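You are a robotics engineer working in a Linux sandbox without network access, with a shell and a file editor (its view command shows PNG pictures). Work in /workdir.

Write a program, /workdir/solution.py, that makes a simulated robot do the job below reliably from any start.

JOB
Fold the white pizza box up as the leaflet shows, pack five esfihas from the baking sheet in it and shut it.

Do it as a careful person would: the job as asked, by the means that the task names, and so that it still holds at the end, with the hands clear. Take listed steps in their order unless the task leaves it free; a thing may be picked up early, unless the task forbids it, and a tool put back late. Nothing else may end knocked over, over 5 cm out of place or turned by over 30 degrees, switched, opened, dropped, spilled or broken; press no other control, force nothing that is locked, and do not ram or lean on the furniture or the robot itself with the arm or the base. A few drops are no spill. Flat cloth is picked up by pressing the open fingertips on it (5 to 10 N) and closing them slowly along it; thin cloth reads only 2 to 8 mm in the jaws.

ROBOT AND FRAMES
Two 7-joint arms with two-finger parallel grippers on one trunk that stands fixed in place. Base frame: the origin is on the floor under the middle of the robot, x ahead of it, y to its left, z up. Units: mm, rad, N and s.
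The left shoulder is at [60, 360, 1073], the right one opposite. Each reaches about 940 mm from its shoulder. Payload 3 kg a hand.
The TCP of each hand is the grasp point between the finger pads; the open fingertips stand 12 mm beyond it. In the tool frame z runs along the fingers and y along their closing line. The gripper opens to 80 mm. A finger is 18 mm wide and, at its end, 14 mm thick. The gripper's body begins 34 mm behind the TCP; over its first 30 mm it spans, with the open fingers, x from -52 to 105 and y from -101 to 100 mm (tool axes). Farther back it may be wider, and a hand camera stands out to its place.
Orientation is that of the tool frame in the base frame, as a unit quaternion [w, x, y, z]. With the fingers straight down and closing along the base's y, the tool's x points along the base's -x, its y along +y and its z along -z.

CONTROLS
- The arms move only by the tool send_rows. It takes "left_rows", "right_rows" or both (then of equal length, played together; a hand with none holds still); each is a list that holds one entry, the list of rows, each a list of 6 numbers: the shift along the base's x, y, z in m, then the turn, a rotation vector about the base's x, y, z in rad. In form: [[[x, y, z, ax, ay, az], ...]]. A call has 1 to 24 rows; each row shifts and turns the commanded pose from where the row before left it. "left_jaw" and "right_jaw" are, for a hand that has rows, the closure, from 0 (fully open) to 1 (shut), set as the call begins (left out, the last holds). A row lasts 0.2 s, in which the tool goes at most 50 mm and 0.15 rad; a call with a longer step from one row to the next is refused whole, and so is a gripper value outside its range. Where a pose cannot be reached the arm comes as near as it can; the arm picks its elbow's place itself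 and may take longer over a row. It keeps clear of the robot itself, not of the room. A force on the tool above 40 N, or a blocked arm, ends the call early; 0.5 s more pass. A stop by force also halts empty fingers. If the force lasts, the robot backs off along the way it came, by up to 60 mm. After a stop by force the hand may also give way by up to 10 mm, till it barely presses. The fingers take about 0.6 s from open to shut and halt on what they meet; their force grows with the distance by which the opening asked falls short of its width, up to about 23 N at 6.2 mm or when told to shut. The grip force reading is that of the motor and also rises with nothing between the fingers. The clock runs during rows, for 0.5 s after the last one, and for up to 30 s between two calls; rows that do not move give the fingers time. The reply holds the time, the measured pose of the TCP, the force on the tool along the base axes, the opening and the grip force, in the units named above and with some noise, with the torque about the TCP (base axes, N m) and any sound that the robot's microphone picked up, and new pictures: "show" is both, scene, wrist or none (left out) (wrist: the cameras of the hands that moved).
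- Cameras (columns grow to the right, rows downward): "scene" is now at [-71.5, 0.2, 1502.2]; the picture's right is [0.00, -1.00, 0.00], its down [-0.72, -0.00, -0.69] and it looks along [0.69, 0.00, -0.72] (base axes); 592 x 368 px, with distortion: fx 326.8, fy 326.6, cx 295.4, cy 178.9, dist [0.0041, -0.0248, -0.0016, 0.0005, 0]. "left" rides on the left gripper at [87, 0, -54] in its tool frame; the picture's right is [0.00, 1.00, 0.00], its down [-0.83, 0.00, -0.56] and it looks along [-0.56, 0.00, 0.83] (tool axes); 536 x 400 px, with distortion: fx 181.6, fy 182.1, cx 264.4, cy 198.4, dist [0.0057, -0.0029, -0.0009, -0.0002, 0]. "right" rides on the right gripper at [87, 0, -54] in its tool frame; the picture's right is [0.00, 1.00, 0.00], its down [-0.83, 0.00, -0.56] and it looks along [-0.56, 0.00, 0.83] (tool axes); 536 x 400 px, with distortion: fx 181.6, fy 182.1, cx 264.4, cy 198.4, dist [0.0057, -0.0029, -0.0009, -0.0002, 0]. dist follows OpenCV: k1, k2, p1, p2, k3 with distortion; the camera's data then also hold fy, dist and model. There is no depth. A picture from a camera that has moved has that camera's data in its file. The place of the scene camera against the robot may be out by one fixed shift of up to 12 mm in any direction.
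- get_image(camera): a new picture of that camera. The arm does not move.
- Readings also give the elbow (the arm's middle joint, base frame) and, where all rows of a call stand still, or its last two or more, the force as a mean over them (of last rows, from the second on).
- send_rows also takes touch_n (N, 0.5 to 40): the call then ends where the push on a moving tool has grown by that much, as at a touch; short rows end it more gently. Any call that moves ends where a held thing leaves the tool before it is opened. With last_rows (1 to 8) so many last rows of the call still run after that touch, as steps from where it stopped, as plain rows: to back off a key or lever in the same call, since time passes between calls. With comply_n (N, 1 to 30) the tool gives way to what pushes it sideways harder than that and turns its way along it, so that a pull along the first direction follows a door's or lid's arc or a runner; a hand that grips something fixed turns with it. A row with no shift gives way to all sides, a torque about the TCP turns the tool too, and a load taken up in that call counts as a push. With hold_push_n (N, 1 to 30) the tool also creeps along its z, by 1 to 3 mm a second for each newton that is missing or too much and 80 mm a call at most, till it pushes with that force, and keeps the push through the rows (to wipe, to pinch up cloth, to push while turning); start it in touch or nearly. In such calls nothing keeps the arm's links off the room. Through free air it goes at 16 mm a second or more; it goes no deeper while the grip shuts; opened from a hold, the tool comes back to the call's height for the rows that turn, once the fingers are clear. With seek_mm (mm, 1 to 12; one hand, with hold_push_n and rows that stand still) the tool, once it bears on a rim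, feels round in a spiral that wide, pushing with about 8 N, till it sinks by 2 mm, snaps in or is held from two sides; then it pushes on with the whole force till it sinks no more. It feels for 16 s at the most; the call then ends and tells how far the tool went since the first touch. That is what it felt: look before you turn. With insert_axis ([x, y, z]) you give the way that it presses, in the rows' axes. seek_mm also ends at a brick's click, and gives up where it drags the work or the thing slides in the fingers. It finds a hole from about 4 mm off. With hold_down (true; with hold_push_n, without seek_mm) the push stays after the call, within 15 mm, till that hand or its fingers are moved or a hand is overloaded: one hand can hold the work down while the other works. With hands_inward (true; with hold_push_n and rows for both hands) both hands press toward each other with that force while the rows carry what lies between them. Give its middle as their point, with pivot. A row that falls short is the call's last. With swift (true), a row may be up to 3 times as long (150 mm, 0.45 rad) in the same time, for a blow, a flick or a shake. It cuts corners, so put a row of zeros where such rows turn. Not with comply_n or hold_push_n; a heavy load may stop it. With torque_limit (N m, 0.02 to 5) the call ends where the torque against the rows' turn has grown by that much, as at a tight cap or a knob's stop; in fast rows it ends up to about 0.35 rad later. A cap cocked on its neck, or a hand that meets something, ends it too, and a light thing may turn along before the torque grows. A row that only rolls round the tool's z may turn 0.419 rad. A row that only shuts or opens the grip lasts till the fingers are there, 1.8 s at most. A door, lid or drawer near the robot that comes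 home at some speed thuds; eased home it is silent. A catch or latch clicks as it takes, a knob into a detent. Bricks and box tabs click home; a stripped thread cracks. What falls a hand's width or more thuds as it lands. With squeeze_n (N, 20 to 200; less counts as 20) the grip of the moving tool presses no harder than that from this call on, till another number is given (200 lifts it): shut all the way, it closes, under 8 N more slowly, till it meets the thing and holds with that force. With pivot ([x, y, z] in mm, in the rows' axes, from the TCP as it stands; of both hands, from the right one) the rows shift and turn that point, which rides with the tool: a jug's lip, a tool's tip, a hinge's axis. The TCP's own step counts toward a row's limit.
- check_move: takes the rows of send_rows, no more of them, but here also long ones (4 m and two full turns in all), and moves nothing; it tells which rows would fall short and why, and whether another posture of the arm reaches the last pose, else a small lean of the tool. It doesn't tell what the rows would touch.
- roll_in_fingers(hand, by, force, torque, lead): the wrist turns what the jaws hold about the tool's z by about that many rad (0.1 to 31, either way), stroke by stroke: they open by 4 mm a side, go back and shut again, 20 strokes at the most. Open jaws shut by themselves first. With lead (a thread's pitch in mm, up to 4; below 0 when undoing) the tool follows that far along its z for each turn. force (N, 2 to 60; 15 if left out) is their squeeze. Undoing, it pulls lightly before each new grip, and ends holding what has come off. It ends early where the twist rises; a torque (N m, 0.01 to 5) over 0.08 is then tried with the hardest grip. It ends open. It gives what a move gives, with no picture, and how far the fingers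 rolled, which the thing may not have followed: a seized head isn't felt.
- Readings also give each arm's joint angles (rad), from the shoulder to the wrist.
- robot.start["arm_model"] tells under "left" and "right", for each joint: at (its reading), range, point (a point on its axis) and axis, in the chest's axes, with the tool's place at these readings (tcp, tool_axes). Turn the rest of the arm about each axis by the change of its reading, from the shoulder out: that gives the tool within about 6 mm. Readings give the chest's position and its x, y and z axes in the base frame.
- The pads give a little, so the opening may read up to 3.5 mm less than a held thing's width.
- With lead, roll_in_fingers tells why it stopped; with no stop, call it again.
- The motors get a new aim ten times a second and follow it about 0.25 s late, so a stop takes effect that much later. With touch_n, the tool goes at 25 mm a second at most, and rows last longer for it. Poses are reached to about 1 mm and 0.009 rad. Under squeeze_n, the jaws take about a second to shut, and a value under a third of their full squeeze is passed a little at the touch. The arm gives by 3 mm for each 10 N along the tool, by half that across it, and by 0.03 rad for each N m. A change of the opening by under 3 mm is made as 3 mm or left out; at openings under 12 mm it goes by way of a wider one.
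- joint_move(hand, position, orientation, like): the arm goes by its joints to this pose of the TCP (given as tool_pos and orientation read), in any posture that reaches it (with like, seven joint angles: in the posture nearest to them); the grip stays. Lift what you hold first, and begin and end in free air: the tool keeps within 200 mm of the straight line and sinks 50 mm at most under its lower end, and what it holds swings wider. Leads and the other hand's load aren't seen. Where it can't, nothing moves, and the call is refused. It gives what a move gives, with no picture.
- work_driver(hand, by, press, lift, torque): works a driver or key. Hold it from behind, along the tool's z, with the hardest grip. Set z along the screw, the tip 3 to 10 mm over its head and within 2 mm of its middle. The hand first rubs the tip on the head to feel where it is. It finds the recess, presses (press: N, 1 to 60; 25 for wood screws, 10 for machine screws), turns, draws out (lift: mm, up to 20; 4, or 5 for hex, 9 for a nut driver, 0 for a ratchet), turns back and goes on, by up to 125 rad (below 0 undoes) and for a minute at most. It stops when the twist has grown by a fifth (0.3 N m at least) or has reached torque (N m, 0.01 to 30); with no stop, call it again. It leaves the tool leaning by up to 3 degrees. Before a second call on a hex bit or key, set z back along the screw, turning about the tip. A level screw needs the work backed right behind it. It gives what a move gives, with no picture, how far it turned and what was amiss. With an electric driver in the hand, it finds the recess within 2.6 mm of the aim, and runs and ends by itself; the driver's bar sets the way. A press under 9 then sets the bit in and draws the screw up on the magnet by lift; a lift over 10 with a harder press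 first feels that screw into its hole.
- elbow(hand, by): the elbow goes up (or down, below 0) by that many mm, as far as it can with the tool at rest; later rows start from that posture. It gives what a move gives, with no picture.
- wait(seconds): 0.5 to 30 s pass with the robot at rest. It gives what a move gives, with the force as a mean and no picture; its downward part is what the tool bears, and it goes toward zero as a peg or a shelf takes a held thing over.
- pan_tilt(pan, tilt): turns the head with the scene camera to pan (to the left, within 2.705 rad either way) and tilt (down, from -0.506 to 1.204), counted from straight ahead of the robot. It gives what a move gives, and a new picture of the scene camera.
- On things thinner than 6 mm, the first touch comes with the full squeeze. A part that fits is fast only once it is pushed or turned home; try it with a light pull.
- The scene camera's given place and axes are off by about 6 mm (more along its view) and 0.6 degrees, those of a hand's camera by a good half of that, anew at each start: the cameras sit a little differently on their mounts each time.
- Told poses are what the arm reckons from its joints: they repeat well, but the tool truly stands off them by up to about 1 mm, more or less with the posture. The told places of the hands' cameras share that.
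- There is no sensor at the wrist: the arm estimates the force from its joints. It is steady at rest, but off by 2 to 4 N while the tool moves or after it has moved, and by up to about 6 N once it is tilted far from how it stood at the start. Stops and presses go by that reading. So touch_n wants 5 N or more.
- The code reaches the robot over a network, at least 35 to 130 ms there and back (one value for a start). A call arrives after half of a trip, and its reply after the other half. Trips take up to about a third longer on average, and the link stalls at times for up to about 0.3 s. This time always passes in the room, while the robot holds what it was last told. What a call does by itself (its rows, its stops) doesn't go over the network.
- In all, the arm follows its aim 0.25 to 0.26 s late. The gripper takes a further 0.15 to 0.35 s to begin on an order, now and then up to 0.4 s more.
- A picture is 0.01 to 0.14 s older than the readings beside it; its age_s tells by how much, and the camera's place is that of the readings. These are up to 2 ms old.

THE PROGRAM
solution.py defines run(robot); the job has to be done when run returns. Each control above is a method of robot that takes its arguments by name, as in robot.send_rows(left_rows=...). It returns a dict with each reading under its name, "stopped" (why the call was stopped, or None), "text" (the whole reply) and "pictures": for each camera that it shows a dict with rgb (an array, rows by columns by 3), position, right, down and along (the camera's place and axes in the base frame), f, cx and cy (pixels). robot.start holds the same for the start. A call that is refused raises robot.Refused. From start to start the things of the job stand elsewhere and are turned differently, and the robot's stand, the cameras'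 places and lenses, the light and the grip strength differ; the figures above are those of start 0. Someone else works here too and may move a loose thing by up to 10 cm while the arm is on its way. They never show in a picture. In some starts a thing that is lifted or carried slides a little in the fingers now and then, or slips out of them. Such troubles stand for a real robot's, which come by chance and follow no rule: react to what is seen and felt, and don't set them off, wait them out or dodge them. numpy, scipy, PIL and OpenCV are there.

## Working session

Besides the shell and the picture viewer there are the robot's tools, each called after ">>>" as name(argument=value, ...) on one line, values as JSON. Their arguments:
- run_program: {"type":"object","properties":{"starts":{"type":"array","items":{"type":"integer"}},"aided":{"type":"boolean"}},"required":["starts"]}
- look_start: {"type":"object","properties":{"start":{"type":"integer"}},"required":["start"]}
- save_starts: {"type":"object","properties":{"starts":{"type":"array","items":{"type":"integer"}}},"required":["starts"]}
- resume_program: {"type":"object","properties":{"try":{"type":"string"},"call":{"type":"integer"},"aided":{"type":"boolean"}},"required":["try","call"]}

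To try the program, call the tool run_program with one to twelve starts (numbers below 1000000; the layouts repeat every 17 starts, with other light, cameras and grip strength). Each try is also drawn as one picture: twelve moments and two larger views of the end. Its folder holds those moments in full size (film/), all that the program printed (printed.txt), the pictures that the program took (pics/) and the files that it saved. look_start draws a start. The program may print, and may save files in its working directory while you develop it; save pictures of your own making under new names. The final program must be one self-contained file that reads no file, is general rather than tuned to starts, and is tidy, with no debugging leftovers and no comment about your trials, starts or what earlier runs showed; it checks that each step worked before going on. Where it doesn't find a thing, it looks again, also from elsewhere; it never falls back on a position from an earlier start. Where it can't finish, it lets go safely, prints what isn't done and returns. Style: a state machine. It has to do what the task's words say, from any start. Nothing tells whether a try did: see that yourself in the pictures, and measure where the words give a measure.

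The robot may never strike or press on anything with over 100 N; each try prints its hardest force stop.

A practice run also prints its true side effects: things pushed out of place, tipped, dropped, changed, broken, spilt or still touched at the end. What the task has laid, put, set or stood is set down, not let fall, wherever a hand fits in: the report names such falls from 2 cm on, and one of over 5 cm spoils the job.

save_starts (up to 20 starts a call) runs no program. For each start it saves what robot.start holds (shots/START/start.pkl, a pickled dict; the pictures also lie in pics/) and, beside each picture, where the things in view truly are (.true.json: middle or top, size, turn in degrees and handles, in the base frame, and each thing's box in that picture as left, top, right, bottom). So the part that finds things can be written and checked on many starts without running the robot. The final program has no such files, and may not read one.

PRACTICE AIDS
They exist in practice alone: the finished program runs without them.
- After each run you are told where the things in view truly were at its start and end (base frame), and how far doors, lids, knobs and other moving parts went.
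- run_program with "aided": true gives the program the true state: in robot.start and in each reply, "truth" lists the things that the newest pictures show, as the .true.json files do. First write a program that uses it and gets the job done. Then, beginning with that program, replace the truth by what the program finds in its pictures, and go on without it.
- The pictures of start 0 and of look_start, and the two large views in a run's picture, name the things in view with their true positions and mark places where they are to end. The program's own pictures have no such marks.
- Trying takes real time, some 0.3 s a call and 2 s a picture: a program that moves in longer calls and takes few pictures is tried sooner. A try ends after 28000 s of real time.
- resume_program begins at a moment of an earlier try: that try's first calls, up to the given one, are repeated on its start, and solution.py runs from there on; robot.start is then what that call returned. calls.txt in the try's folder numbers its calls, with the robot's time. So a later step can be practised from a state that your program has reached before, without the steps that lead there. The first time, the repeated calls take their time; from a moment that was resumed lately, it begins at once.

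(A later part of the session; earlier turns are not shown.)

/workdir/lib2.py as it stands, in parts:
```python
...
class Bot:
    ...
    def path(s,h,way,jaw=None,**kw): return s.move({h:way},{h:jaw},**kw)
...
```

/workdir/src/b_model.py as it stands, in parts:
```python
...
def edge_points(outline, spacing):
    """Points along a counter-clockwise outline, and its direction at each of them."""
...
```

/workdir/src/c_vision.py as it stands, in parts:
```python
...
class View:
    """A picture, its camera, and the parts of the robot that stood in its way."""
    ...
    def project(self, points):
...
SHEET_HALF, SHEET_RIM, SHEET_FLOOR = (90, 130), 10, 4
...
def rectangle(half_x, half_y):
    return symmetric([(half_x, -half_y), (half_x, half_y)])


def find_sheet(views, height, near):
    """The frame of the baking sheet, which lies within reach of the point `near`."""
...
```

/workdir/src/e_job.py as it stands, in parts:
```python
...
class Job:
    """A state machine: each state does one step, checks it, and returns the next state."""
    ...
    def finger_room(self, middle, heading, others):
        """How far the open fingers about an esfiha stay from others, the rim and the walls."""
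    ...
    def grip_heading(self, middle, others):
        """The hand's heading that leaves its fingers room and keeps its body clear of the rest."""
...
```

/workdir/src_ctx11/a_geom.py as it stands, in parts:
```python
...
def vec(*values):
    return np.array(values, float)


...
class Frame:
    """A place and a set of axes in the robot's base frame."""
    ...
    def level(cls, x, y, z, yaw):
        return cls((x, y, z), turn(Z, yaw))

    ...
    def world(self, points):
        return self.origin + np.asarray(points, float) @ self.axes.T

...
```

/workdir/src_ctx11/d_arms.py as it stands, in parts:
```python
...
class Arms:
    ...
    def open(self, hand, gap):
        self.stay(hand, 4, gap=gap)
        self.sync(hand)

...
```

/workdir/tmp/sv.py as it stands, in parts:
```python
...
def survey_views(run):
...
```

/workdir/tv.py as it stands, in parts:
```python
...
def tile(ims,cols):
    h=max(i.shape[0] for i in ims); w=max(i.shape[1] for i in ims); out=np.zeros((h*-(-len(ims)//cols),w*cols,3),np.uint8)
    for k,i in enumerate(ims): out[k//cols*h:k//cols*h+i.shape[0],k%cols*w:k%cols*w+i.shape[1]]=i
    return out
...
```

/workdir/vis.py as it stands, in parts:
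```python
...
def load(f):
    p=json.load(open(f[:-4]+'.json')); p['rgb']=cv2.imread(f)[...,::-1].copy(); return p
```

View /workdir/tmp/a.png

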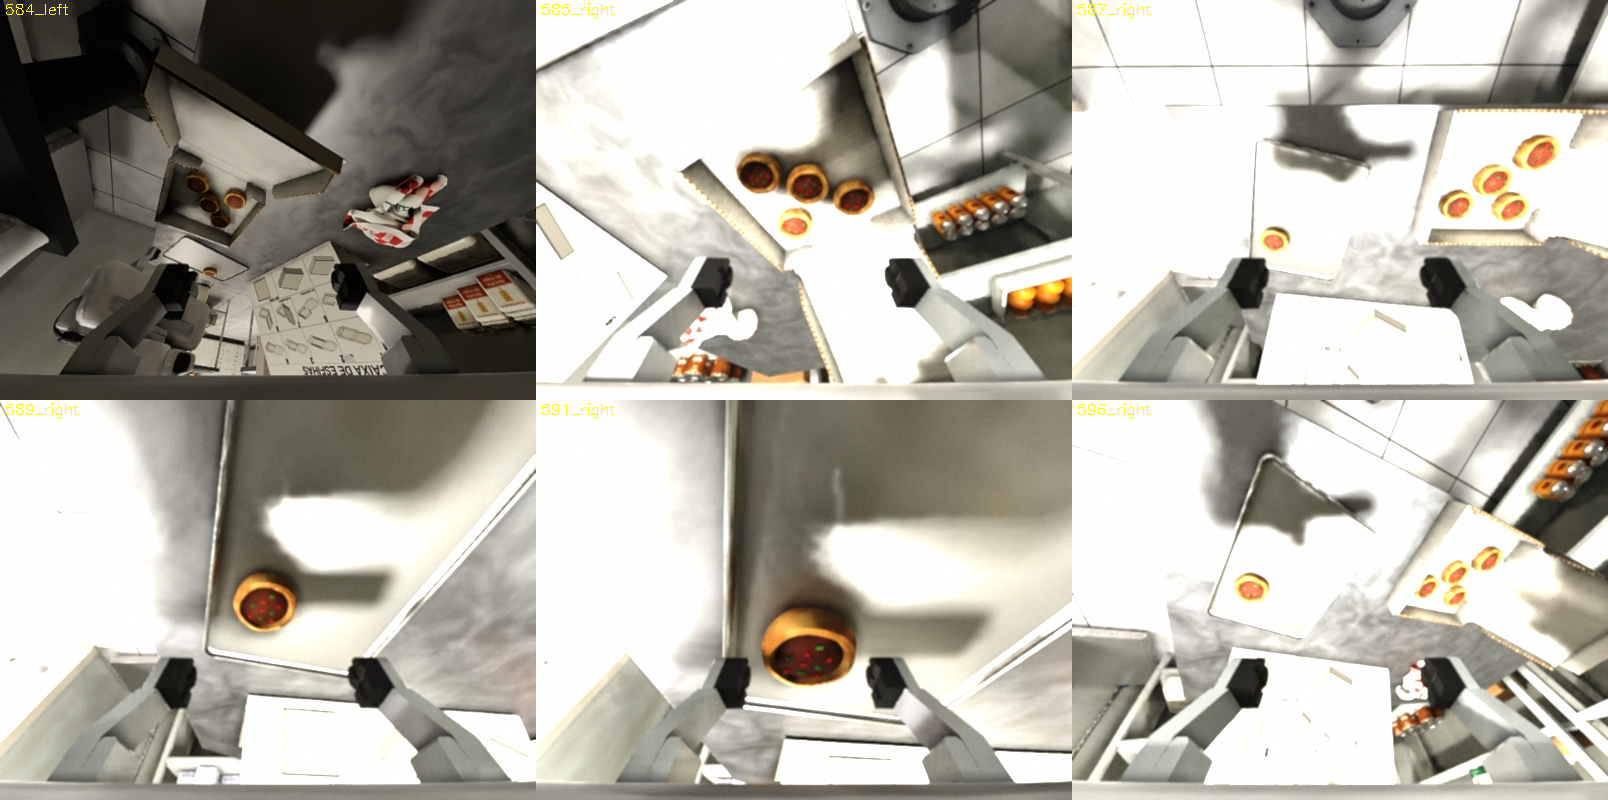

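```bash
cd /workdir; cat src/c_vision.py; cat tmp/sv.py; cat tv.py
```

```text
# ---------------------------------------------------------------------------------------------
# Pictures

BINS = 16


class View:
    """A picture, its camera, and the parts of the robot that stood in its way."""

    def __init__(self, name, picture, mounts, blockers):
        self.name, self.picture, self.mounts, self.blockers = name, picture, mounts, blockers
        self.rgb = np.asarray(picture['rgb'])
        self.size = np.array(self.rgb.shape[1::-1])
        self.told = Frame(picture['position'],
                          np.array([picture['right'], picture['down'], picture['along']]).T)
        self.focal = vec(picture['f'], picture.get('fy', picture['f']))
        self.middle = vec(picture['cx'], picture['cy'])
        self.distortion = vec(*picture.get('dist', [0] * 5))
        grey = cv2.GaussianBlur(self.rgb.astype(np.float32).mean(axis=2), (0, 0), 0.8)
        self.slope = np.dstack([cv2.Scharr(grey, -1, 1, 0), cv2.Scharr(grey, -1, 0, 1)]) / 32
        self.level = cv2.GaussianBlur(grey, (0, 0), 2.5) + 20
        colour = cv2.GaussianBlur(self.rgb.astype(np.float32), (0, 0), 0.8) + 1
        cast = np.median((colour / colour.mean(axis=2, keepdims=True)).reshape(-1, 3), axis=0)
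        self.colour = colour / cast + 9
        self.warmth = (self.colour[..., 0] - self.colour[..., 2]) / self.colour.sum(axis=2)
        surround = cv2.medianBlur(np.clip(self.warmth * 400 + 128.5, 0, 255).astype(np.uint8), 15)
        self.brown = self.warmth - (surround.astype(np.float32) - 128) / 400
        self.maps = {}

    def camera(self):
        """The camera's frame, corrected by what is known of how it sits on its mount."""
        error = [self.mounts[self.name, i] for i in range(6)]
        return self.told.sub(error[:3], turn(X, error[3]) @ turn(Y, error[4]) @ turn(Z, error[5]))

    def project(self, points):
        local = self.camera().local(points)
        depth = np.maximum(local[..., 2], 1e-3)
        x, y = np.clip(local[..., 0] / depth, -2, 2), np.clip(local[..., 1] / depth, -2, 2)
        k1, k2, p1, p2, k3 = self.distortion
        r2 = np.minimum(x * x + y * y, 4)
        radial = 1 + r2 * (k1 + r2 * (k2 + r2 * k3))
        return self.middle + self.focal * np.stack(
            [x * radial + 2 * p1 * x * y + p2 * (r2 + 2 * x * x),
             y * radial + 2 * p2 * x * y + p1 * (r2 + 2 * y * y)], axis=-1)

    def project_edges(self, points, tangents):
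        """Pixels of edge points, and the direction in the picture towards their left."""
        pixels = self.project(points)
        along = unit(self.project(points + tangents) - pixels)
        return pixels, np.stack([along[..., 1], -along[..., 0]], axis=-1)

    def detail(self, points):
        """How much points count: fully where a millimetre fills half a pixel or more."""
        return np.minimum(2 * self.focal[0] / np.linalg.norm(points - self.told.origin, axis=-1), 1)

    def inside(self, pixels):
        return np.all((pixels > 4) & (pixels < self.size - 5), axis=-1)

    def shows(self, points):
        """Which points are in the picture and not hidden by the robot."""
        shown = self.inside(self.project(points))
        eye = self.camera().origin
        rays, distance = unit(points - eye), np.linalg.norm(points - eye, axis=-1)
        for ball, radius in self.blockers:
            offset = ball - eye
            ahead = np.clip(rays @ offset, 0, distance)
            shown &= offset @ offset - ahead * (2 * rays @ offset - ahead) > radius ** 2
        return shown

    @staticmethod
    def sample(image, pixels):
        flat = pixels.reshape(len(pixels), -1, 2).astype(np.float32)
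        values = cv2.remap(image, flat, None, cv2.INTER_LINEAR, borderMode=cv2.BORDER_REPLICATE)
        return values.reshape(pixels.shape[:-1] + image.shape[2:])

    def edge_map(self, spread):
        """Edge strength (0 to 1) by direction, row and column, widened by `spread` pixels."""
        if spread not in self.maps:
            contrast = np.linalg.norm(self.slope, axis=2) / self.level
            strength = np.clip((contrast - 0.02) / 0.05, 0, 1)
            direction = np.degrees(np.arctan2(self.slope[..., 1], self.slope[..., 0]))
            disc = cv2.getStructuringElement(cv2.MORPH_ELLIPSE, (2 * spread + 1,) * 2)
            self.maps[spread] = np.array([
                cv2.dilate(strength * (np.abs(wrapped(direction - 360 * i / BINS)) < 20), disc)
                for i in range(BINS)])
        return self.maps[spread]

    def edge_score(self, points, tangents, tolerance, either_way=False):
        """Edge strength within about `tolerance` mm of each point; zero outside the picture."""
        distance = np.linalg.norm(points.reshape(-1, 3)[::7].mean(axis=0) - self.told.origin)
        strengths = self.edge_map(int(min(tolerance * self.focal[0] / distance, 8)))
        pixels, inward = self.project_edges(points, tangents)
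        way = np.rint(np.arctan2(inward[..., 1], inward[..., 0]) * BINS / (2 * np.pi)).astype(int)
        column, row = np.moveaxis(np.rint(np.clip(pixels, 0, self.size - 1)).astype(int), -1, 0)
        score = strengths[way % BINS, row, column]
        if np.any(either_way):
            opposite = strengths[(way + BINS // 2) % BINS, row, column]
            score = np.maximum(score, opposite * either_way)
        return score * self.inside(pixels)

    def food(self):
        """Two masks: where the picture has the colours of an esfiha, and those of its crust."""
        red, green, blue = np.moveaxis(self.colour, 2, 0)
        warm = self.warmth > 0.14
        return np.dstack([warm, warm & (green - blue > 0.3 * (red - blue))]).astype(np.float32)

    def zoom(self, points):
        """How many pixels a millimetre fills at the points, but one at least."""
        return max(self.focal[0] / np.median(np.linalg.norm(points - self.told.origin, axis=1)), 1)

    def nearest_edges(self, pixels, inward, reach, edges):
        """For each pixel, the offset along `inward` to the likeliest edge, and its strength."""
        offsets = np.arange(-1.5 * reach - 1, 1.5 * reach + 1.1, 0.5)
        along = inward[:, ::-1] * (1, -1)
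        grid = (pixels[:, None, None] + offsets[None, :, None, None] * inward[:, None, None]
                + vec(-1.2, 0, 1.2)[None, None, :, None] * along[:, None, None])
        slope = self.sample(self.slope, grid).mean(axis=2)
        rise = np.einsum('noi,ni->no', slope, inward)
        rise[edges.unsure] = np.abs(rise[edges.unsure])
        aslant = np.abs(np.einsum('noi,ni->no', slope, along))
        contrast = (rise - aslant) / self.sample(self.level, grid[:, :, 1])
        brown = self.sample(self.brown, grid).mean(axis=2)[edges.brown]
        rise[edges.brown], contrast[edges.brown] = brown, 1.3 * brown
        strength = np.clip((contrast - 0.012) / 0.06, 0, 1)[:, 1:-1]
        before, at, after = rise[:, :-2], rise[:, 1:-1], rise[:, 2:]
        strength *= (at >= before) & (at > after)
        best = np.argmax(strength * np.exp(-0.5 * (offsets[1:-1] / reach) ** 2), axis=1)
        pick = np.arange(len(best)), best
        between = 0.25 * (after - before)[pick] / np.maximum((2 * at - before - after)[pick], 1e-6)
        return offsets[1:-1][best] + np.clip(between, -0.25, 0.25), strength[pick]


def place_outline(outlines, places, tolerance, keep):
    """The `keep` places (x, y, z, yaw) where outlines lie best on the edges in their views."""
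    scores = np.zeros(len(places))
    for yaw in np.unique(places[:, 3]):
        chosen, axes = places[:, 3] == yaw, turn(Z, yaw)
        for view, points, tangents, either_way in outlines:
            scores[chosen] += view.edge_score(places[chosen, None, :3] + points @ axes.T,
                                              tangents @ axes.T, tolerance, either_way).sum(axis=1)
    best = []
    for _ in range(keep):
        best.append(places[np.argmax(scores)])
        near = np.linalg.norm(places[:, :2] - best[-1][:2], axis=1) < 2.5 * tolerance
        scores[near & (np.abs(wrapped(places[:, 3] - best[-1][3])) < 9)] = -1
    return best


def grid_of(*ranges):
    return np.stack(np.meshgrid(*ranges), axis=-1).reshape(-1, len(ranges))


def around(middle, reach, step):
    return middle + step * np.arange(-int(reach / step), int(reach / step) + 1)


def sightings(state, views):
    """The views that show edges of the box, each with those edges, their points and tangents."""
    frames = BOX.frames(state)
    seen = [(view, BOX.seen(frames, view)) for view in views]
    return [(view, edges, *BOX.placed(frames, edges))
            for view, edges in seen if len(edges.panel) > 5]


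def fit_box(state, views, doubts, reach=4.0):
    """Draws the model onto the edges in the views.

    `doubts` names what may change, with how far off it may be: entries of the state, or errors
    of the cameras' mounts, which are corrected in place.
    """
    state, mounts = dict(state), views[0].mounts
    homes = [state if name in state else mounts for name in doubts]
    sigma = vec(*doubts.values())
    prior = vec(*[state.get(name, 0) for name in doubts])

    def misses(values):
        for home, name, value in zip(homes, doubts, values):
            home[name] = value
        frames = BOX.frames(state)
        return np.concatenate([
            np.sum((view.project(BOX.placed(frames, edges)[0]) - target) * across, axis=1)
            for view, edges, target, across, _ in matches])

    values = vec(*[home[name] for home, name in zip(homes, doubts)])
    for width in np.geomspace(reach, 1.2, 5):
        matches = []
        for view, edges, points, tangents in sightings(state, views):
            pixels, inward = view.project_edges(points, tangents)
            zoom = view.zoom(points)
            offset, strength = view.nearest_edges(pixels, inward, width * zoom, edges)
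            matches.append((view, edges, pixels + offset[:, None] * inward, inward / zoom,
                            strength * view.detail(points) * edges.trust))
        if not matches:
            break
        strength = np.concatenate([match[-1] for match in matches])
        miss = misses(values)
        slopes = np.array([misses(values + 0.01 * step) - miss for step in np.eye(len(values))]).T
        slopes /= 0.01
        change = np.zeros(len(values))
        for scale in np.geomspace(width, 0.4 * width, 6):
            weight = strength / (1 + ((miss + slopes @ change) / scale) ** 2) ** 2
            change = -np.linalg.solve(slopes.T * weight @ slopes + np.diag(sigma ** -2),
                                      slopes.T * weight @ miss + (values - prior) / sigma ** 2)
        values = values + change
        misses(values)
    return state


def support(state, views):
    """For each panel: how many of its edge points are in sight, and how many lie on an edge."""
    shown, found = np.zeros((2, len(PANELS)))
    for view, edges, points, tangents in sightings(state, views):
        zoom, weight = view.zoom(points), view.detail(points) * edges.trust
        offset, strength = view.nearest_edges(*view.project_edges(points, tangents), zoom, edges)
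        on_edge = np.minimum(2 * strength, 1) * (np.abs(offset) < 1.3 * zoom)
        np.add.at(shown, edges.panel, weight)
        np.add.at(found, edges.panel, weight * on_edge)
    return shown, found


def merit(state, views):
    shown, found = support(state, views)
    return found.sum() - 0.35 * shown.sum()


def agreement(state, views):
    shown, found = support(state, views)
    return found.sum() / max(shown.sum(), 60)


PLACE = {'x': 20, 'y': 20, 'yaw': 8}
MOUNTS = {(camera, i): size * (6 if i < 3 else 0.6) for i in range(6)
          for camera, size in (('scene', 1), (LEFT, 0.55), (RIGHT, 0.55))}


def search_box(state, views, reach, swing, doubts):
    """Finds the box within `reach` mm and `swing` degrees of where the state has it."""
    base = Frame.level(state['x'], state['y'], state['z'], state['yaw'])
    outlines = [(view, base.local(points[::3]), tangents[::3] @ base.axes,
                 (edges.unsure | edges.brown)[::3])
                for view, edges, points, tangents in sightings(state, views)]
    step = np.clip(reach / 8, 4, 12)
    places = grid_of(around(state['x'], reach, step), around(state['y'], reach, step),
                     [state['z']], around(state['yaw'], swing, step / 3))
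    fits = [fit_box({**state, 'x': x, 'y': y, 'yaw': yaw}, views, doubts)
            for x, y, _, yaw in place_outline(outlines, places, 0.7 * step, 4)]
    return max(fits, key=lambda fit: merit(fit, views))


def align_cameras(state, views):
    """Fits the flat blank and the cameras' mounts, from where each view shows it on its own.

    Gives None unless all the views agree in the end.
    """
    fits = [search_box(state, [view], 48, 8, PLACE) for view in views]
    state = {**state, **{name: np.median([fit[name] for fit in fits]) for name in PLACE}}
    for camera in {view.name for view in views}:
        shift = np.median([vec(state['x'] - fit['x'], state['y'] - fit['y'], 0) @ view.told.axes
                           for fit, view in zip(fits, views) if view.name == camera], axis=0)
        views[0].mounts.update({(camera, i): shift[i] for i in range(3)})
    state = fit_box(state, views, {**PLACE, **MOUNTS}, reach=6)
    return state if all(agreement(state, [view]) > 0.42 for view in views) else None


def scan_crease(state, views, name):
    """The state with that crease at the angle which suits the views best.

    A small panel shows few edges, so it takes clear evidence to put it far from where it should be.
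    """
    small = name not in BIG_PANELS

    def worth(angle):
        expected = small and abs(angle - state[name]) < 10
        return merit({**state, name: angle}, views) + 6 * expected

    angles = range(-20, 101, 4) if small else range(0, 97, 2)
    return {**state, name: max((state[name], *angles), key=worth)}


# ---------------------------------------------------------------------------------------------
# The table, the baking sheet and the esfihas

ESFIHA_RADIUS, ESFIHA_HEIGHT = 25.5, 18
SHEET_HALF, SHEET_RIM, SHEET_FLOOR = (90, 130), 10, 4


def in_the_open(view, box, points):
    """Which points neither the robot nor the box hides."""
    eye = view.camera().origin
    nearest, _ = BOX.first_hit(BOX.frames(box), eye, unit(points - eye))
    return view.shows(points) & (nearest > np.linalg.norm(points - eye, axis=1))


def find_table_edge(views, box, height):
    """The table's front edge, as a frame whose x points across it, over the table."""
    along = np.arange(-350, 400, 10.0)

    def score(x, yaw, tolerance):
        points = Frame.level(x, box['y'], height, yaw).world(along[:, None] * Y)
        total = 0
        for view, clear in zip(views, sights):
            on_edge = view.edge_score(points, turn(Z, yaw) @ Y, tolerance, either_way=True)
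            total += np.log(0.1 + on_edge[clear].sum() / max(clear.sum(), 15))
        return total

    line = np.c_[np.full_like(along, box['x'] - 150), box['y'] + along, np.full_like(along, height)]
    sights = [view.shows(line) for view in views]
    x, yaw = max(grid_of(np.arange(box['x'] - 400, box['x'], 4), around(0, 9, 1.5)),
                 key=lambda place: score(*place, 4))
    points = Frame.level(x, box['y'], height, yaw).world(along[:, None] * Y)
    sights = [in_the_open(view, box, points) for view in views]
    places = grid_of(around(x, 8, 1), around(yaw, 1.5, 0.5))
    scores = vec(*[score(*place, 0) for place in places])
    x, yaw = np.average(places, axis=0, weights=np.exp(4 * (scores - scores.max())))
    return Frame.level(x, box['y'], height, yaw)


def find_esfihas(views, box, height, xs, ys):
    """The middles of the esfihas that lie at about that height over the grid, clearest first."""
    cell = xs[1] - xs[0]
    points = grid_of(xs, ys, [height + 0.7 * ESFIHA_HEIGHT])
    colours, weights = np.zeros((len(ys), len(xs), 2)), np.zeros((len(ys), len(xs), 1))
    for view in views:
        steep = np.abs(unit(points - view.told.origin)[:, 2])
        weight = (in_the_open(view, box, points) * view.detail(points) ** 2 * steep ** 3)
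        weight = weight.reshape(weights.shape)
        colours += weight * view.sample(view.food(), view.project(points).reshape(colours.shape))
        weights += weight
    warm, crust = np.moveaxis(colours / (weights + 1e-3), 2, 0)
    offsets = around(0, 42, cell)
    radius = np.hypot(*np.meshgrid(offsets, offsets)) / ESFIHA_RADIUS

    def share(mask, inner, outer):
        ring = ((radius >= inner) & (radius < outer)).astype(float)
        return cv2.filter2D(mask, -1, ring / ring.sum(), borderType=cv2.BORDER_CONSTANT)

    score = (share(warm, 0, 1) - share(warm, 1.2, 1.6)) * (share(crust, 0.7, 1.05) > 0.3)
    score, found = score.ravel(), []
    while score.max() > 0.42:
        middle = points[np.argmax(score)]
        found.append(vec(middle[0], middle[1], height))
        score[np.linalg.norm(points - middle, axis=1) < 1.7 * ESFIHA_RADIUS] = 0
    return found


def centre_esfiha(view, middle):
    """Moves the middle till the outline of an esfiha there covers the colours in the picture."""
    warm = view.food()[..., 0]
    angles = np.arange(0, 360, 15)
    circle = np.c_[cosd(angles), sind(angles), 0 * angles]

    def outline(middle, radius):
        rims = np.vstack([middle + radius * circle + z * Z for z in (3, ESFIHA_HEIGHT - 3)])
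        hull = cv2.convexHull(np.rint(view.project(rims) * 16).astype(np.int32))
        return cv2.fillConvexPoly(np.zeros_like(warm), hull, 1, shift=4)

    def centroid(mask):
        moments = cv2.moments(mask)
        return vec(moments['m10'], moments['m01']) / max(moments['m00'], 1)

    for _ in range(5):
        miss = (centroid(warm * outline(middle, ESFIHA_RADIUS + 4))
                - centroid(outline(middle, ESFIHA_RADIUS)))
        slopes = view.project(middle + 9 * Z + np.array([X, Y])) - view.project(middle + 9 * Z)
        middle = middle + vec(*np.clip(np.linalg.solve(slopes.T, miss), -6, 6), 0)
    return middle


def rectangle(half_x, half_y):
    return symmetric([(half_x, -half_y), (half_x, half_y)])


def find_sheet(views, height, near):
    """The frame of the baking sheet, which lies within reach of the point `near`."""
    points, tangents = edge_points(rectangle(*SHEET_HALF), 14)
    outlines = [(view, points, tangents, True) for view in views]
    places = grid_of(around(near[0], 90, 6), around(near[1], 90, 6), [height + SHEET_RIM - 2],
                     np.arange(0, 180, 3.0))
    rough = place_outline(outlines, places, 5, 4)
    places = np.vstack([grid_of(around(x, 8, 1.5), around(y, 8, 1.5), [z], around(yaw, 3, 0.75))
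                        for x, y, z, yaw in rough])
    x, y, _, yaw = place_outline(outlines, places, 1, 1)[0]
    return Frame.level(x, y, height, yaw)


def find_checks(view, sheet):
    """Where the red checks of the crumpled towel are."""
    points = grid_of(np.arange(560, 1100, 4.0), np.arange(40, 660, 4.0), [sheet.origin[2] + 30])
    red, green, blue = view.sample(view.colour, view.project(points)[:, None])[:, 0].T
    points = points[(red > 1.7 * green) & (green - blue < 0.15 * (red - blue)) & view.shows(points)
                    & (beyond(points, sheet, SHEET_HALF) > 30)]
    if len(points):
        points = points[np.linalg.norm(points - np.median(points, axis=0), axis=1) < 170]
    return points


def beyond(points, frame, half):
    """How far points lie outside (below zero: inside) a level rectangle about the frame."""
    excess = np.abs(frame.local(points)[..., :2]) - half
    return np.linalg.norm(np.maximum(excess, 0), axis=-1) + np.minimum(excess.max(axis=-1), 0)

import sys; sys.path.insert(0,'/workdir')
from tv import *
exec(''.join(open(f'/workdir/src/{n}.py').read() for n in('d_arms','e_job')))
def survey_views(run):
    m=Counter(); V=[]
    P={c:json.load(open(f'{run}/pics/{n}_{c}.json')) for n,c in(('002','scene'),('003','left'),('004','right'))}
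    r={}
    for h,y in((LEFT,300),(RIGHT,-120)):
        f=Frame((550,y,1060),hand_down(180,12)); q=Rotation.from_matrix(f.axes).as_quat()
        r.update({h+'_tool_pos':f.origin,h+'_orientation':[q[3],*q[:3]],h+'_finger_gap':80,h+'_elbow':[120,np.sign(y)*350,1385]})
    for n,c in(('002','scene'),('003','left'),('004','right')):
        V.append(View(c,{**P[c],'rgb':cv2.imread(f'{run}/pics/{n}_{c}.png')[...,::-1]},m,blockers(r,c)))
    return V
if __name__=='__main__':
    V=survey_views('runs/080_start131')
    b0=flat(650,200,0)
    b=search_box(b0,V[:1],270,90,PLACE); print(b['x'],b['y'],b['yaw'])
    ims=[overlay(v,b) for v in V]
    b=fit_box(b,V,{**PLACE,**MOUNT_DOUBTS},reach=8); print(b['x'],b['y'],b['yaw'],agreement(b,V),[agreement(b,[v]) for v in V])
    print(*[vec(*[V[0].mounts[c,i] for i in range(6)]) for c in('scene',LEFT,RIGHT)])
    ims+=[overlay(v,b) for v in V]
    cv2.imwrite('tmp/a.png',cv2.resize(tile(ims,3),None,fx=0.55,fy=0.55,interpolation=cv2.INTER_AREA))
# offline helpers
import pickle,json,time,sys
exec(''.join(open(f'/workdir/src/{n}.py').read() for n in('a_geom','b_model','c_vision')))
np.set_printoptions(precision=1,suppress=True,linewidth=200)
def hand_frame(r,h):
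    q=r[h+'_orientation']; return Frame(r[h+'_tool_pos'],Rotation.from_quat([*q[1:],q[0]]).as_matrix())
def blockers(r,cam):
    balls=[]
    for h in (LEFT,RIGHT):
        f=hand_frame(r,h); g=r[h+'_finger_gap']/2; wrist=f.world((0,0,-215)); el=vec(*r[h+'_elbow'])
        rods=[(f.world((0,s*(g+7),3)),f.world((0,s*(g+14),-34)),15) for s in(1,-1)]+[(f.world((0,-80,-66)),f.world((0,80,-66)),46)]
        if cam!=h: rods+=[(f.world((0,0,-100)),wrist,60),(f.world((40,0,-70)),f.world((90,0,-60)),28),(wrist,el,85),(el,vec(60,360 if h==LEFT else -360,1073),85)]
        for a,b,rad in rods: balls+=[(p,rad) for p in np.linspace(a,b,int(np.linalg.norm(b-a)/rad*1.5)+2)]
    return balls
def flat(x,y,yaw,z=740.): return dict(x=x,y=y,z=z,yaw=yaw,pitch=0.,roll=0.,**{n:0. for n in CREASES})
def overlay(v,state,k=2):
    im=cv2.resize(v.rgb[...,::-1],None,fx=k,fy=k,interpolation=cv2.INTER_CUBIC).copy()
    for _,e,P,Tn in sightings(state,[v]):
        z=v.zoom(P); px,n=v.project_edges(P,Tn); o,s=v.nearest_edges(px,n,z,e)
        for p,oo,ss,u in zip(px,o,s,e.unsure|e.brown): cv2.circle(im,tuple(np.rint((p+.5)*k-.5).astype(int).tolist()),1,((255,200,0) if u else (0,200,0)) if ss>.25 and abs(oo)<1.3*z else (0,0,255),-1)
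    return im
def tile(ims,cols):
    h=max(i.shape[0] for i in ims); w=max(i.shape[1] for i in ims); out=np.zeros((h*-(-len(ims)//cols),w*cols,3),np.uint8)
    for k,i in enumerate(ims): out[k//cols*h:k//cols*h+i.shape[0],k%cols*w:k%cols*w+i.shape[1]]=i
    return out
def start(n):
    s=pickle.load(open(f'/workdir/shots/{n}/start.pkl','rb')); m=Counter()
    T=[t for c in('scene','left','right') for t in json.load(open(f'/workdir/shots/{n}/pics/000_{c}.true.json'))['things']]
    return s,[View(c,s['pictures'][c],m,blockers(s,c)) for c in('scene','left','right')],T
import glob
def look(path):
    d=pickle.load(open(path,'rb')); m=Counter(d['mounts'])
    d['V']=[View(n,{**p,'rgb':cv2.imdecode(p['rgb'],1)},m,b) for n,p,b in d['views']]; return d

def truth_state(d):
    b=dict(d['box']); t=d['T']['box']; b.update(x=t['centre'][0],y=t['centre'][1],yaw=t['yaw'])
    b.update({n:d['T'][n]['now'] for n in CREASES if n in d['T']}); return b
```

```bash
cd /workdir; ls runs/083_start1015/pics | grep png | tr '\n' ' '; cat runs/083_start1015/pics/591_right.json; ls /workdir/shots | tr '\n' ' '
```

```text
000_left.png 000_right.png 000_scene.png 002_scene.png 003_left.png 004_right.png 007_left.png 008_right.png 037_left.png 038_right.png 042_left.png 043_right.png 045_left.png 046_right.png 047_scene.png 050_left.png 051_right.png 061_left.png 075_left.png 087_left.png 098_right.png 099_scene.png 108_right.png 121_right.png 135_right.png 136_scene.png 162_right.png 175_left.png 189_left.png 195_left.png 205_left.png 212_left.png 222_left.png 229_left.png 237_left.png 251_left.png 265_left.png 278_left.png 285_left.png 286_right.png 289_right.png 291_right.png 293_right.png 301_left.png 302_right.png 304_right.png 307_right.png 309_right.png 317_left.png 318_right.png 320_right.png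 322_right.png 324_right.png 333_left.png 334_right.png 336_right.png 338_right.png 340_right.png 344_left.png 345_right.png 349_left.png 350_right.png 352_right.png 354_right.png 356_right.png 360_left.png 361_right.png 365_left.png 366_right.png 368_right.png 370_right.png 372_right.png 380_left.png 381_right.png 384_right.png 386_right.png 388_right.png 392_left.png 393_right.png 396_left.png 397_right.png 399_right.png 401_right.png 403_right.png 408_left.png 409_right.png 412_left.png 413_right.png 415_right.png 417_right.png 419_right.png 423_left.png 424_right.png 428_left.png 429_right.png 431_right.png 433_right.png 435_right.png 439_left.png 440_right.png 443_left.png 444_right.png 446_right.png 449_right.png 451_right.png 455_left.png 456_right.png 459_left.png 460_right.png 462_right.png 464_right.png 466_right.png 470_left.png 471_right.png 475_left.png 476_right.png 478_right.png 480_right.png 482_right.png 486_left.png 487_right.png 490_left.png 491_right.png 493_right.png 495_right.png 497_right.png 502_left.png 503_right.png 506_left.png 507_right.png 509_right.png 511_right.png 513_right.png 517_left.png 518_right.png 521_left.png 522_right.png 525_right.png 527_right.png 529_right.png 533_left.png 534_right.png 537_left.png 538_right.png 540_right.png 542_right.png 544_right.png 548_left.png 549_right.png 553_left.png 554_right.png 556_right.png 558_right.png 560_right.png 564_left.png 565_right.png 568_left.png 569_right.png 571_right.png 573_right.png 575_right.png 579_left.png 580_right.png 584_left.png 585_right.png 587_right.png 589_right.png 591_right.png 595_left.png 596_right.png {"position": [589.4, -204.4, 827.3], "right": [0.0015, 1.0, -0.0033], "down": [0.8215, 0.0007, 0.5703], "along": [0.5703, -0.0035, -0.8215], "f": 181.6, "cx": 264.4, "cy":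 198.4, "fy": 182.1, "dist": [0.0057, -0.0029, -0.0009, -0.0002, 0], "model": "radial", "age_s": 0.04}0 1 10 11 12 13 137 14 15 16 2 3 4 5 6 7 8 9 
```

```bash
cd /workdir; cat > tmp/rv.py <<'EOF'
import sys; sys.path.insert(0,'/workdir')
from tv import *
exec(''.join(open(f'/workdir/src/{n}.py').read() for n in('d_arms','e_job')))
CAM=Frame((87,0,-54),np.array([[0,1,0],[-0.83,0,-0.56],[-0.56,0,0.83]]).T/np.array([1,np.hypot(.83,.56),np.hypot(.83,.56)]))
def tool_of(p):
    A=np.array([p['right'],p['down'],p['along']]).T@CAM.axes.T
    return Frame(vec(*p['position'])-A@CAM.origin,A)
def rview(run,name,m=None,gap=80):
    p=json.load(open(f'{run}/pics/{name}.json')); c=name.split('_')[1]; balls=[]
    if c!='scene':
        f=tool_of(p); g=gap/2
        rods=[(f.world((0,s*(g+7),3)),f.world((0,s*(g+14),-34)),15) for s in(1,-1)]+[(f.world((0,-80,-66)),f.world((0,80,-66)),46)]
        for a,b,rad in rods: balls+=[(q,rad) for q in np.linspace(a,b,int(np.linalg.norm(b-a)/rad*1.5)+2)]
    return View(c,{**p,'rgb':cv2.imread(f'{run}/pics/{name}.png')[...,::-1]},m if m is not None else Counter(),balls)
def draw_sheet(im,v,sheet,col,k=2):
    P=sheet.world(edge_points(rectangle(*SHEET_HALF),6)[0])+8*Z
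    for p in v.project(P): cv2.circle(im,tuple(np.rint((p+.5)*k-.5).astype(int).tolist()),1,col,-1)
def big(v,k=2): return cv2.resize(v.rgb[...,::-1],None,fx=k,fy=k,interpolation=cv2.INTER_CUBIC).copy()
EOF
cat > tmp/t20.py <<'EOF'
from rv import *
from sv import survey_views
run='runs/083_start1015'
V=survey_views(run)
s=find_sheet(V,740,vec(645,-153,740)); print('survey',s.origin,s.yaw)
true=Frame.level(645,-153,740,-104+0)
ims=[]
for n in sorted(glob.glob(run+'/pics/*_right.json')):
    name=n.split('/')[-1][:-5]
    if not 280<int(name[:3])<400: continue
    v=rview(run,name); t=tool_of(v.picture)
    print(name,t.origin,round(t.yaw))
    if abs(t.origin[2]-960)<3:
        s=find_sheet([v],740,s.origin); print('   sheet',s.origin,s.yaw)
        im=big(v); draw_sheet(im,v,s,(0,0,255)); ims.append(im)
cv2.imwrite('tmp/a.png',cv2.resize(tile(ims,3),None,fx=.55,fy=.55,interpolation=cv2.INTER_AREA))
EOF
PYTHONPATH=tmp python3 tmp/t20.py
```

```text
Traceback (most recent call last):
  File "/workdir/tmp/t20.py", line 1, in <module>
    from rv import *
  File "/workdir/tmp/rv.py", line 2, in <module>
    from tv import *
  File "/workdir/tv.py", line 3, in <module>
    exec(''.join(open(f'/workdir/src/{n}.py').read() for n in('a_geom','b_model','c_vision')))
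    ~~~~^^^^^^^^^^^^^^^^^^^^^^^^^^^^^^^^^^^^^^^^^^^^^^^^^^^^^^^^^^^^^^^^^^^^^^^^^^^^^^^^^^^^^^
  File "<string>", line 9, in <module>
ModuleNotFoundError: No module named 'cv2'
```

```bash
cd /workdir; python3 tmp/t20.py
```

```text
survey [ 645.  -151.5  740. ] 76.5
286_right [554.3 121.  901.1] -120
289_right [ 637.3 -153.   959.7] 180
   sheet [ 639.  -148.5  740. ] 75.75
291_right [570.8 -95.2 832.7] -170
293_right [572.5 -94.6 777.2] -170
302_right [554.4 119.4 900.6] -120
304_right [ 609.7 -101.8  959.5] 180
   sheet [ 642. -150.  740.] 75.75
307_right [ 649.4 -110.2  833.6] -150
309_right [ 652.8 -114.4  777.4] -150
318_right [554.1 119.4 902.4] -120
320_right [ 628.8 -145.2  959.6] -180
   sheet [ 634.5 -148.5  740. ] 75.75
322_right [ 727.2 -134.7  828.7] 180
324_right [ 735.7 -133.6  773.3] 180
334_right [554.1 119.8 901.7] -120
336_right [541.8 -91.  959.9] -180
   sheet [ 639.  -145.5  740. ] 75.75
338_right [ 588.8 -180.   832.7] 180
340_right [ 590.4 -183.8  776.8] 180
345_right [546.7 -16.4 969.4] -160
350_right [553.3 120.4 901. ] -120
352_right [537.1 -88.3 959.9] -180
   sheet [ 645.  -145.5  740. ] 78.0
354_right [ 589.3 -179.5  832.6] 180
356_right [ 589.7 -184.6  777.8] 180
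361_right [ 560.2 -140.2  970.4] -160
366_right [554.1 120.6 901.1] -120
368_right [537.2 -89.  959.5] 180
   sheet [ 646.5 -147.   740. ] 77.25
370_right [ 588.6 -179.   832.4] -60
372_right [ 594.6 -183.4  777.7] -60
381_right [554.1 119.7 901.4] -120
384_right [537.3 -86.7 959.5] 180
   sheet [ 643.5 -150.   740. ] 75.75
386_right [ 671.  -200.9  828.8] -180
388_right [ 675.5 -204.7  773.2] -180
393_right [588.6 -37.7 969.8] -161
397_right [553.8 118.7 901.8] -121
399_right [537.3 -86.6 959.3] 180
   sheet [ 643.5 -151.5  740. ] 75.75
```

```bash
cd /workdir; cat > tmp/t21.py <<'EOF'
from rv import *
class R: 
    start={h+k:v for h in('left','right') for k,v in(('_tool_pos',[0,0,0]),('_orientation',[1,0,0,0]))}
j=Job(R); j.box.update(x=555,y=150,yaw=0)
for sx,sy,yaw in((645,-153,76),(646.5,-147,77.25),(634.5,-148.5,75.75)):
  j.sheet=Frame.level(sx,sy,740,yaw)
  for m,o in((vec(677,-204,744),[]),(vec(590,-184,744),[vec(677,-204,744)])):
    print(j.grip_heading(m,o),[ (h,round(j.finger_room(m,h,o))) for h in range(120,301,10)])
EOF
python3 tmp/t21.py | sed 's/np.int64//g'
```

```text
220 [(120, 6), (130, 3), (140, 0), (150, -1), (160, -1), (170, -1), (180, -1), (190, 0), (200, 2), (210, 5), (220, 10), (230, 16), (240, 23), (250, 30), (260, 31), (270, 24), (280, 17), (290, 11), (300, 6)]
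220 [(120, 5), (130, 1), (140, -2), (150, -3), (160, -3), (170, -3), (180, -3), (190, -2), (200, 0), (210, 4), (220, 9), (230, 14), (240, 19), (250, 19), (260, 20), (270, 19), (280, 16), (290, 10), (300, 5)]
230 [(120, 0), (130, -2), (140, -3), (150, -3), (160, -3), (170, -3), (180, -2), (190, -2), (200, -2), (210, -2), (220, 2), (230, 8), (240, 15), (250, 22), (260, 25), (270, 18), (280, 11), (290, 5), (300, 0)]
230 [(120, 0), (130, -2), (140, -3), (150, -3), (160, -3), (170, -3), (180, -2), (190, -3), (200, -2), (210, -2), (220, 3), (230, 8), (240, 15), (250, 19), (260, 20), (270, 18), (280, 11), (290, 5), (300, 0)]
220 [(120, 5), (130, 1), (140, -2), (150, -3), (160, -3), (170, -3), (180, -3), (190, -2), (200, 0), (210, 4), (220, 9), (230, 15), (240, 21), (250, 26), (260, 26), (270, 22), (280, 15), (290, 10), (300, 5)]
230 [(120, 3), (130, -1), (140, -2), (150, -3), (160, -3), (170, -3), (180, -3), (190, -2), (200, -2), (210, 2), (220, 7), (230, 13), (240, 19), (250, 19), (260, 20), (270, 19), (280, 13), (290, 8), (300, 3)]
```

View /workdir/tmp/a.png

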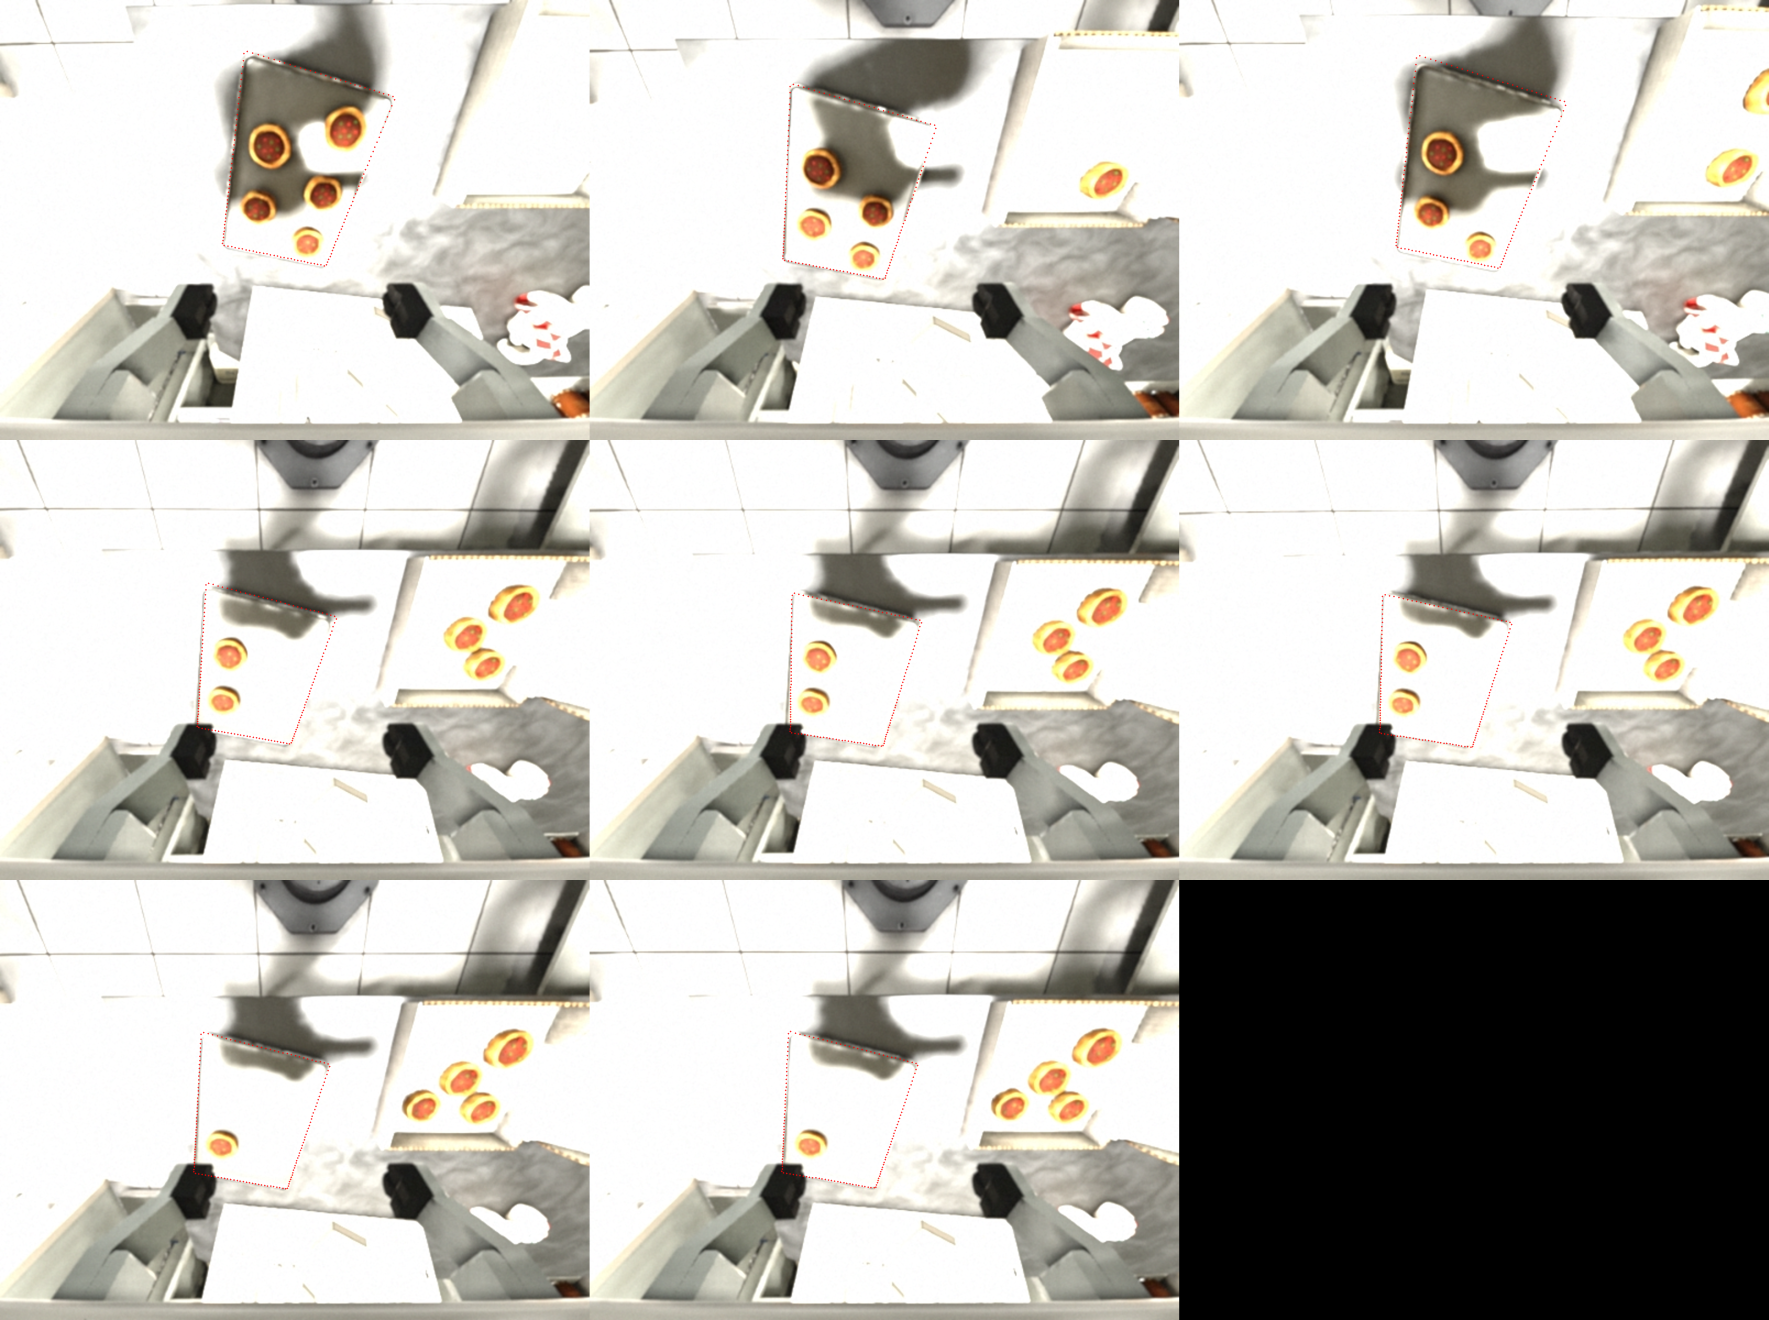

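```bash
cd /workdir; cat > tmp/t22.py <<'EOF'
from rv import *
run='runs/083_start1015'
rng=np.random.default_rng(0)
ims=[]
for name in ('289_right','304_right','320_right','336_right'):
    out=[]
    for k in range(6):
        m=Counter({('right',i):rng.normal()*(2.5 if i<3 else .35) for i in range(6)})
        v=rview(run,name,m)
        t=time.time(); s=find_sheet([v],740,vec(645,-153,740)); out.append((round(s.origin[0]),round(s.origin[1]),round(s.yaw)))
        if np.linalg.norm(s.origin[:2]-(645,-153))>25 and len(ims)<6:
            im=big(v); draw_sheet(im,v,s,(0,0,255)); ims.append(im)
    print(name,out,time.time()-t)
if ims: cv2.imwrite('tmp/a.png',cv2.resize(tile(ims,3),None,fx=.55,fy=.55,interpolation=cv2.INTER_AREA))
print(len(ims))
EOF
python3 tmp/t22.py; sed -n '/def calibrate/,/def near_side/p' src/e_job.py; sed -n '/def overhang/,/def calibrate/p' src/e_job.py
```

```text
289_right [(644, -150, 76), (645, -147, 75), (644, -156, 76), (644, -150, 76), (645, -147, 76), (639, -150, 75)] 3.1242563724517822
304_right [(636, -153, 75), (645, -144, 76), (651, -144, 76), (642, -156, 76), (639, -148, 76), (652, -144, 76)] 2.7746617794036865
320_right [(549, -75, 180), (549, -80, 180), (639, -154, 76), (549, -70, 179), (644, -147, 76), (640, -152, 76)] 2.756284236907959
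336_right [(644, -158, 76), (636, -144, 76), (651, -150, 76), (648, -159, 75), (642, -142, 76), (644, -152, 76)] 3.060408592224121
3
    def calibrate(self):
        """Finds the dragged blank; the first time, also how the cameras sit on their mounts."""
        def watch(swing):
            box, x = Frame(self.frame.origin, np.eye(3)), 50 * cosd(swing)
            self.arms.travel({LEFT: box.tip((x, 190, 210), hand_down(180 - swing, 0, 10)),
                              RIGHT: box.tip((x, -110, 190), hand_down(180 + swing, 0, -10))},
                             self.table + 150, dict.fromkeys(SHOULDER, FULL_GAP))

        watch(90 if self.calibrated else 0)
        self.look()
        if not self.calibrated:
            views = self.views[:2]
            for swing in (180, 90):
                watch(swing)
                views += self.arms.views(LEFT, RIGHT)
            box = align_cameras(self.box, views + self.arms.views('scene'))
            if not box:
                raise Setback('the pictures of the blank do not agree')
            self.box, self.views, self.calibrated = box, views, True
            self.map_table(*self.first_look)
        return 'overhang'

    def near_side(self):
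    def overhang(self):
        """Drags the blank till its near side juts out over the table's edge.

        The first drag creeps, so that a towel which lies against the blank stays where it is.
        """
        arms, box = self.arms, self.frame
        goal = self.free_place(self.from_edge(90), 0, BLANK, 220, box)
        off = goal.local(box.origin)
        if (self.calibrated and -14 < off[0] < 7 and -12 < off[1] < 30
                and abs(wrapped(box.yaw - goal.yaw)) < 8):
            return 'near_side'

        def heels(frames, heights):
            return {hand: [heel_on(frame, hand, heights[hand]) for frame in frames]
                    for hand in SHOULDER}

        def felt(hand):
            return arms.pose(hand).world(HEEL[hand])[2]

        arms.travel({hand: heel_on(box, hand, 100) for hand in SHOULDER}, self.table + 130,
                    dict.fromkeys(SHOULDER, 0))
        if self.look() > 25:
            return 'overhang'
        box = self.frame
        arms.move(heels([box], dict.fromkeys(SHOULDER, 25)))
        arms.sync(*SHOULDER)
        wanted = {hand: arms.force(hand)[2] + 7 for hand in SHOULDER}
        if arms.go(RIGHT, heel_on(box, RIGHT, -15), step=4, touch_n=6):
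            raise Setback('the table was not felt')
        heights = dict.fromkeys(SHOULDER, felt(RIGHT) - self.table - 2)
        for _ in range(5):
            arms.move(heels([box], heights), step=6)
            missing = {hand: wanted[hand] - arms.force(hand)[2] for hand in SHOULDER}
            if max(map(abs, missing.values())) < 2:
                break
            heights = {hand: heights[hand] - np.clip(missing[hand] / 3, -3, 3) for hand in SHOULDER}
        table = np.mean([felt(hand) for hand in SHOULDER]) - HEEL_SINK - CARD
        overshoot = min(0.4, 4 / goal.apart(box, BLANK))
        way = [box.towards(goal, share) for share in np.linspace(0, 1 + overshoot, 5)]
        arms.move(heels(way[1:], heights), step=7 if self.calibrated else 0.5)
        arms.move({hand: [heel_on(way[-1], hand, z) for z in (20, 100)] for hand in SHOULDER})
        self.table = table
        self.expect(Frame.level(*goal.origin[:2], table, goal.yaw))
        return 'calibrate'

    def calibrate(self):
```

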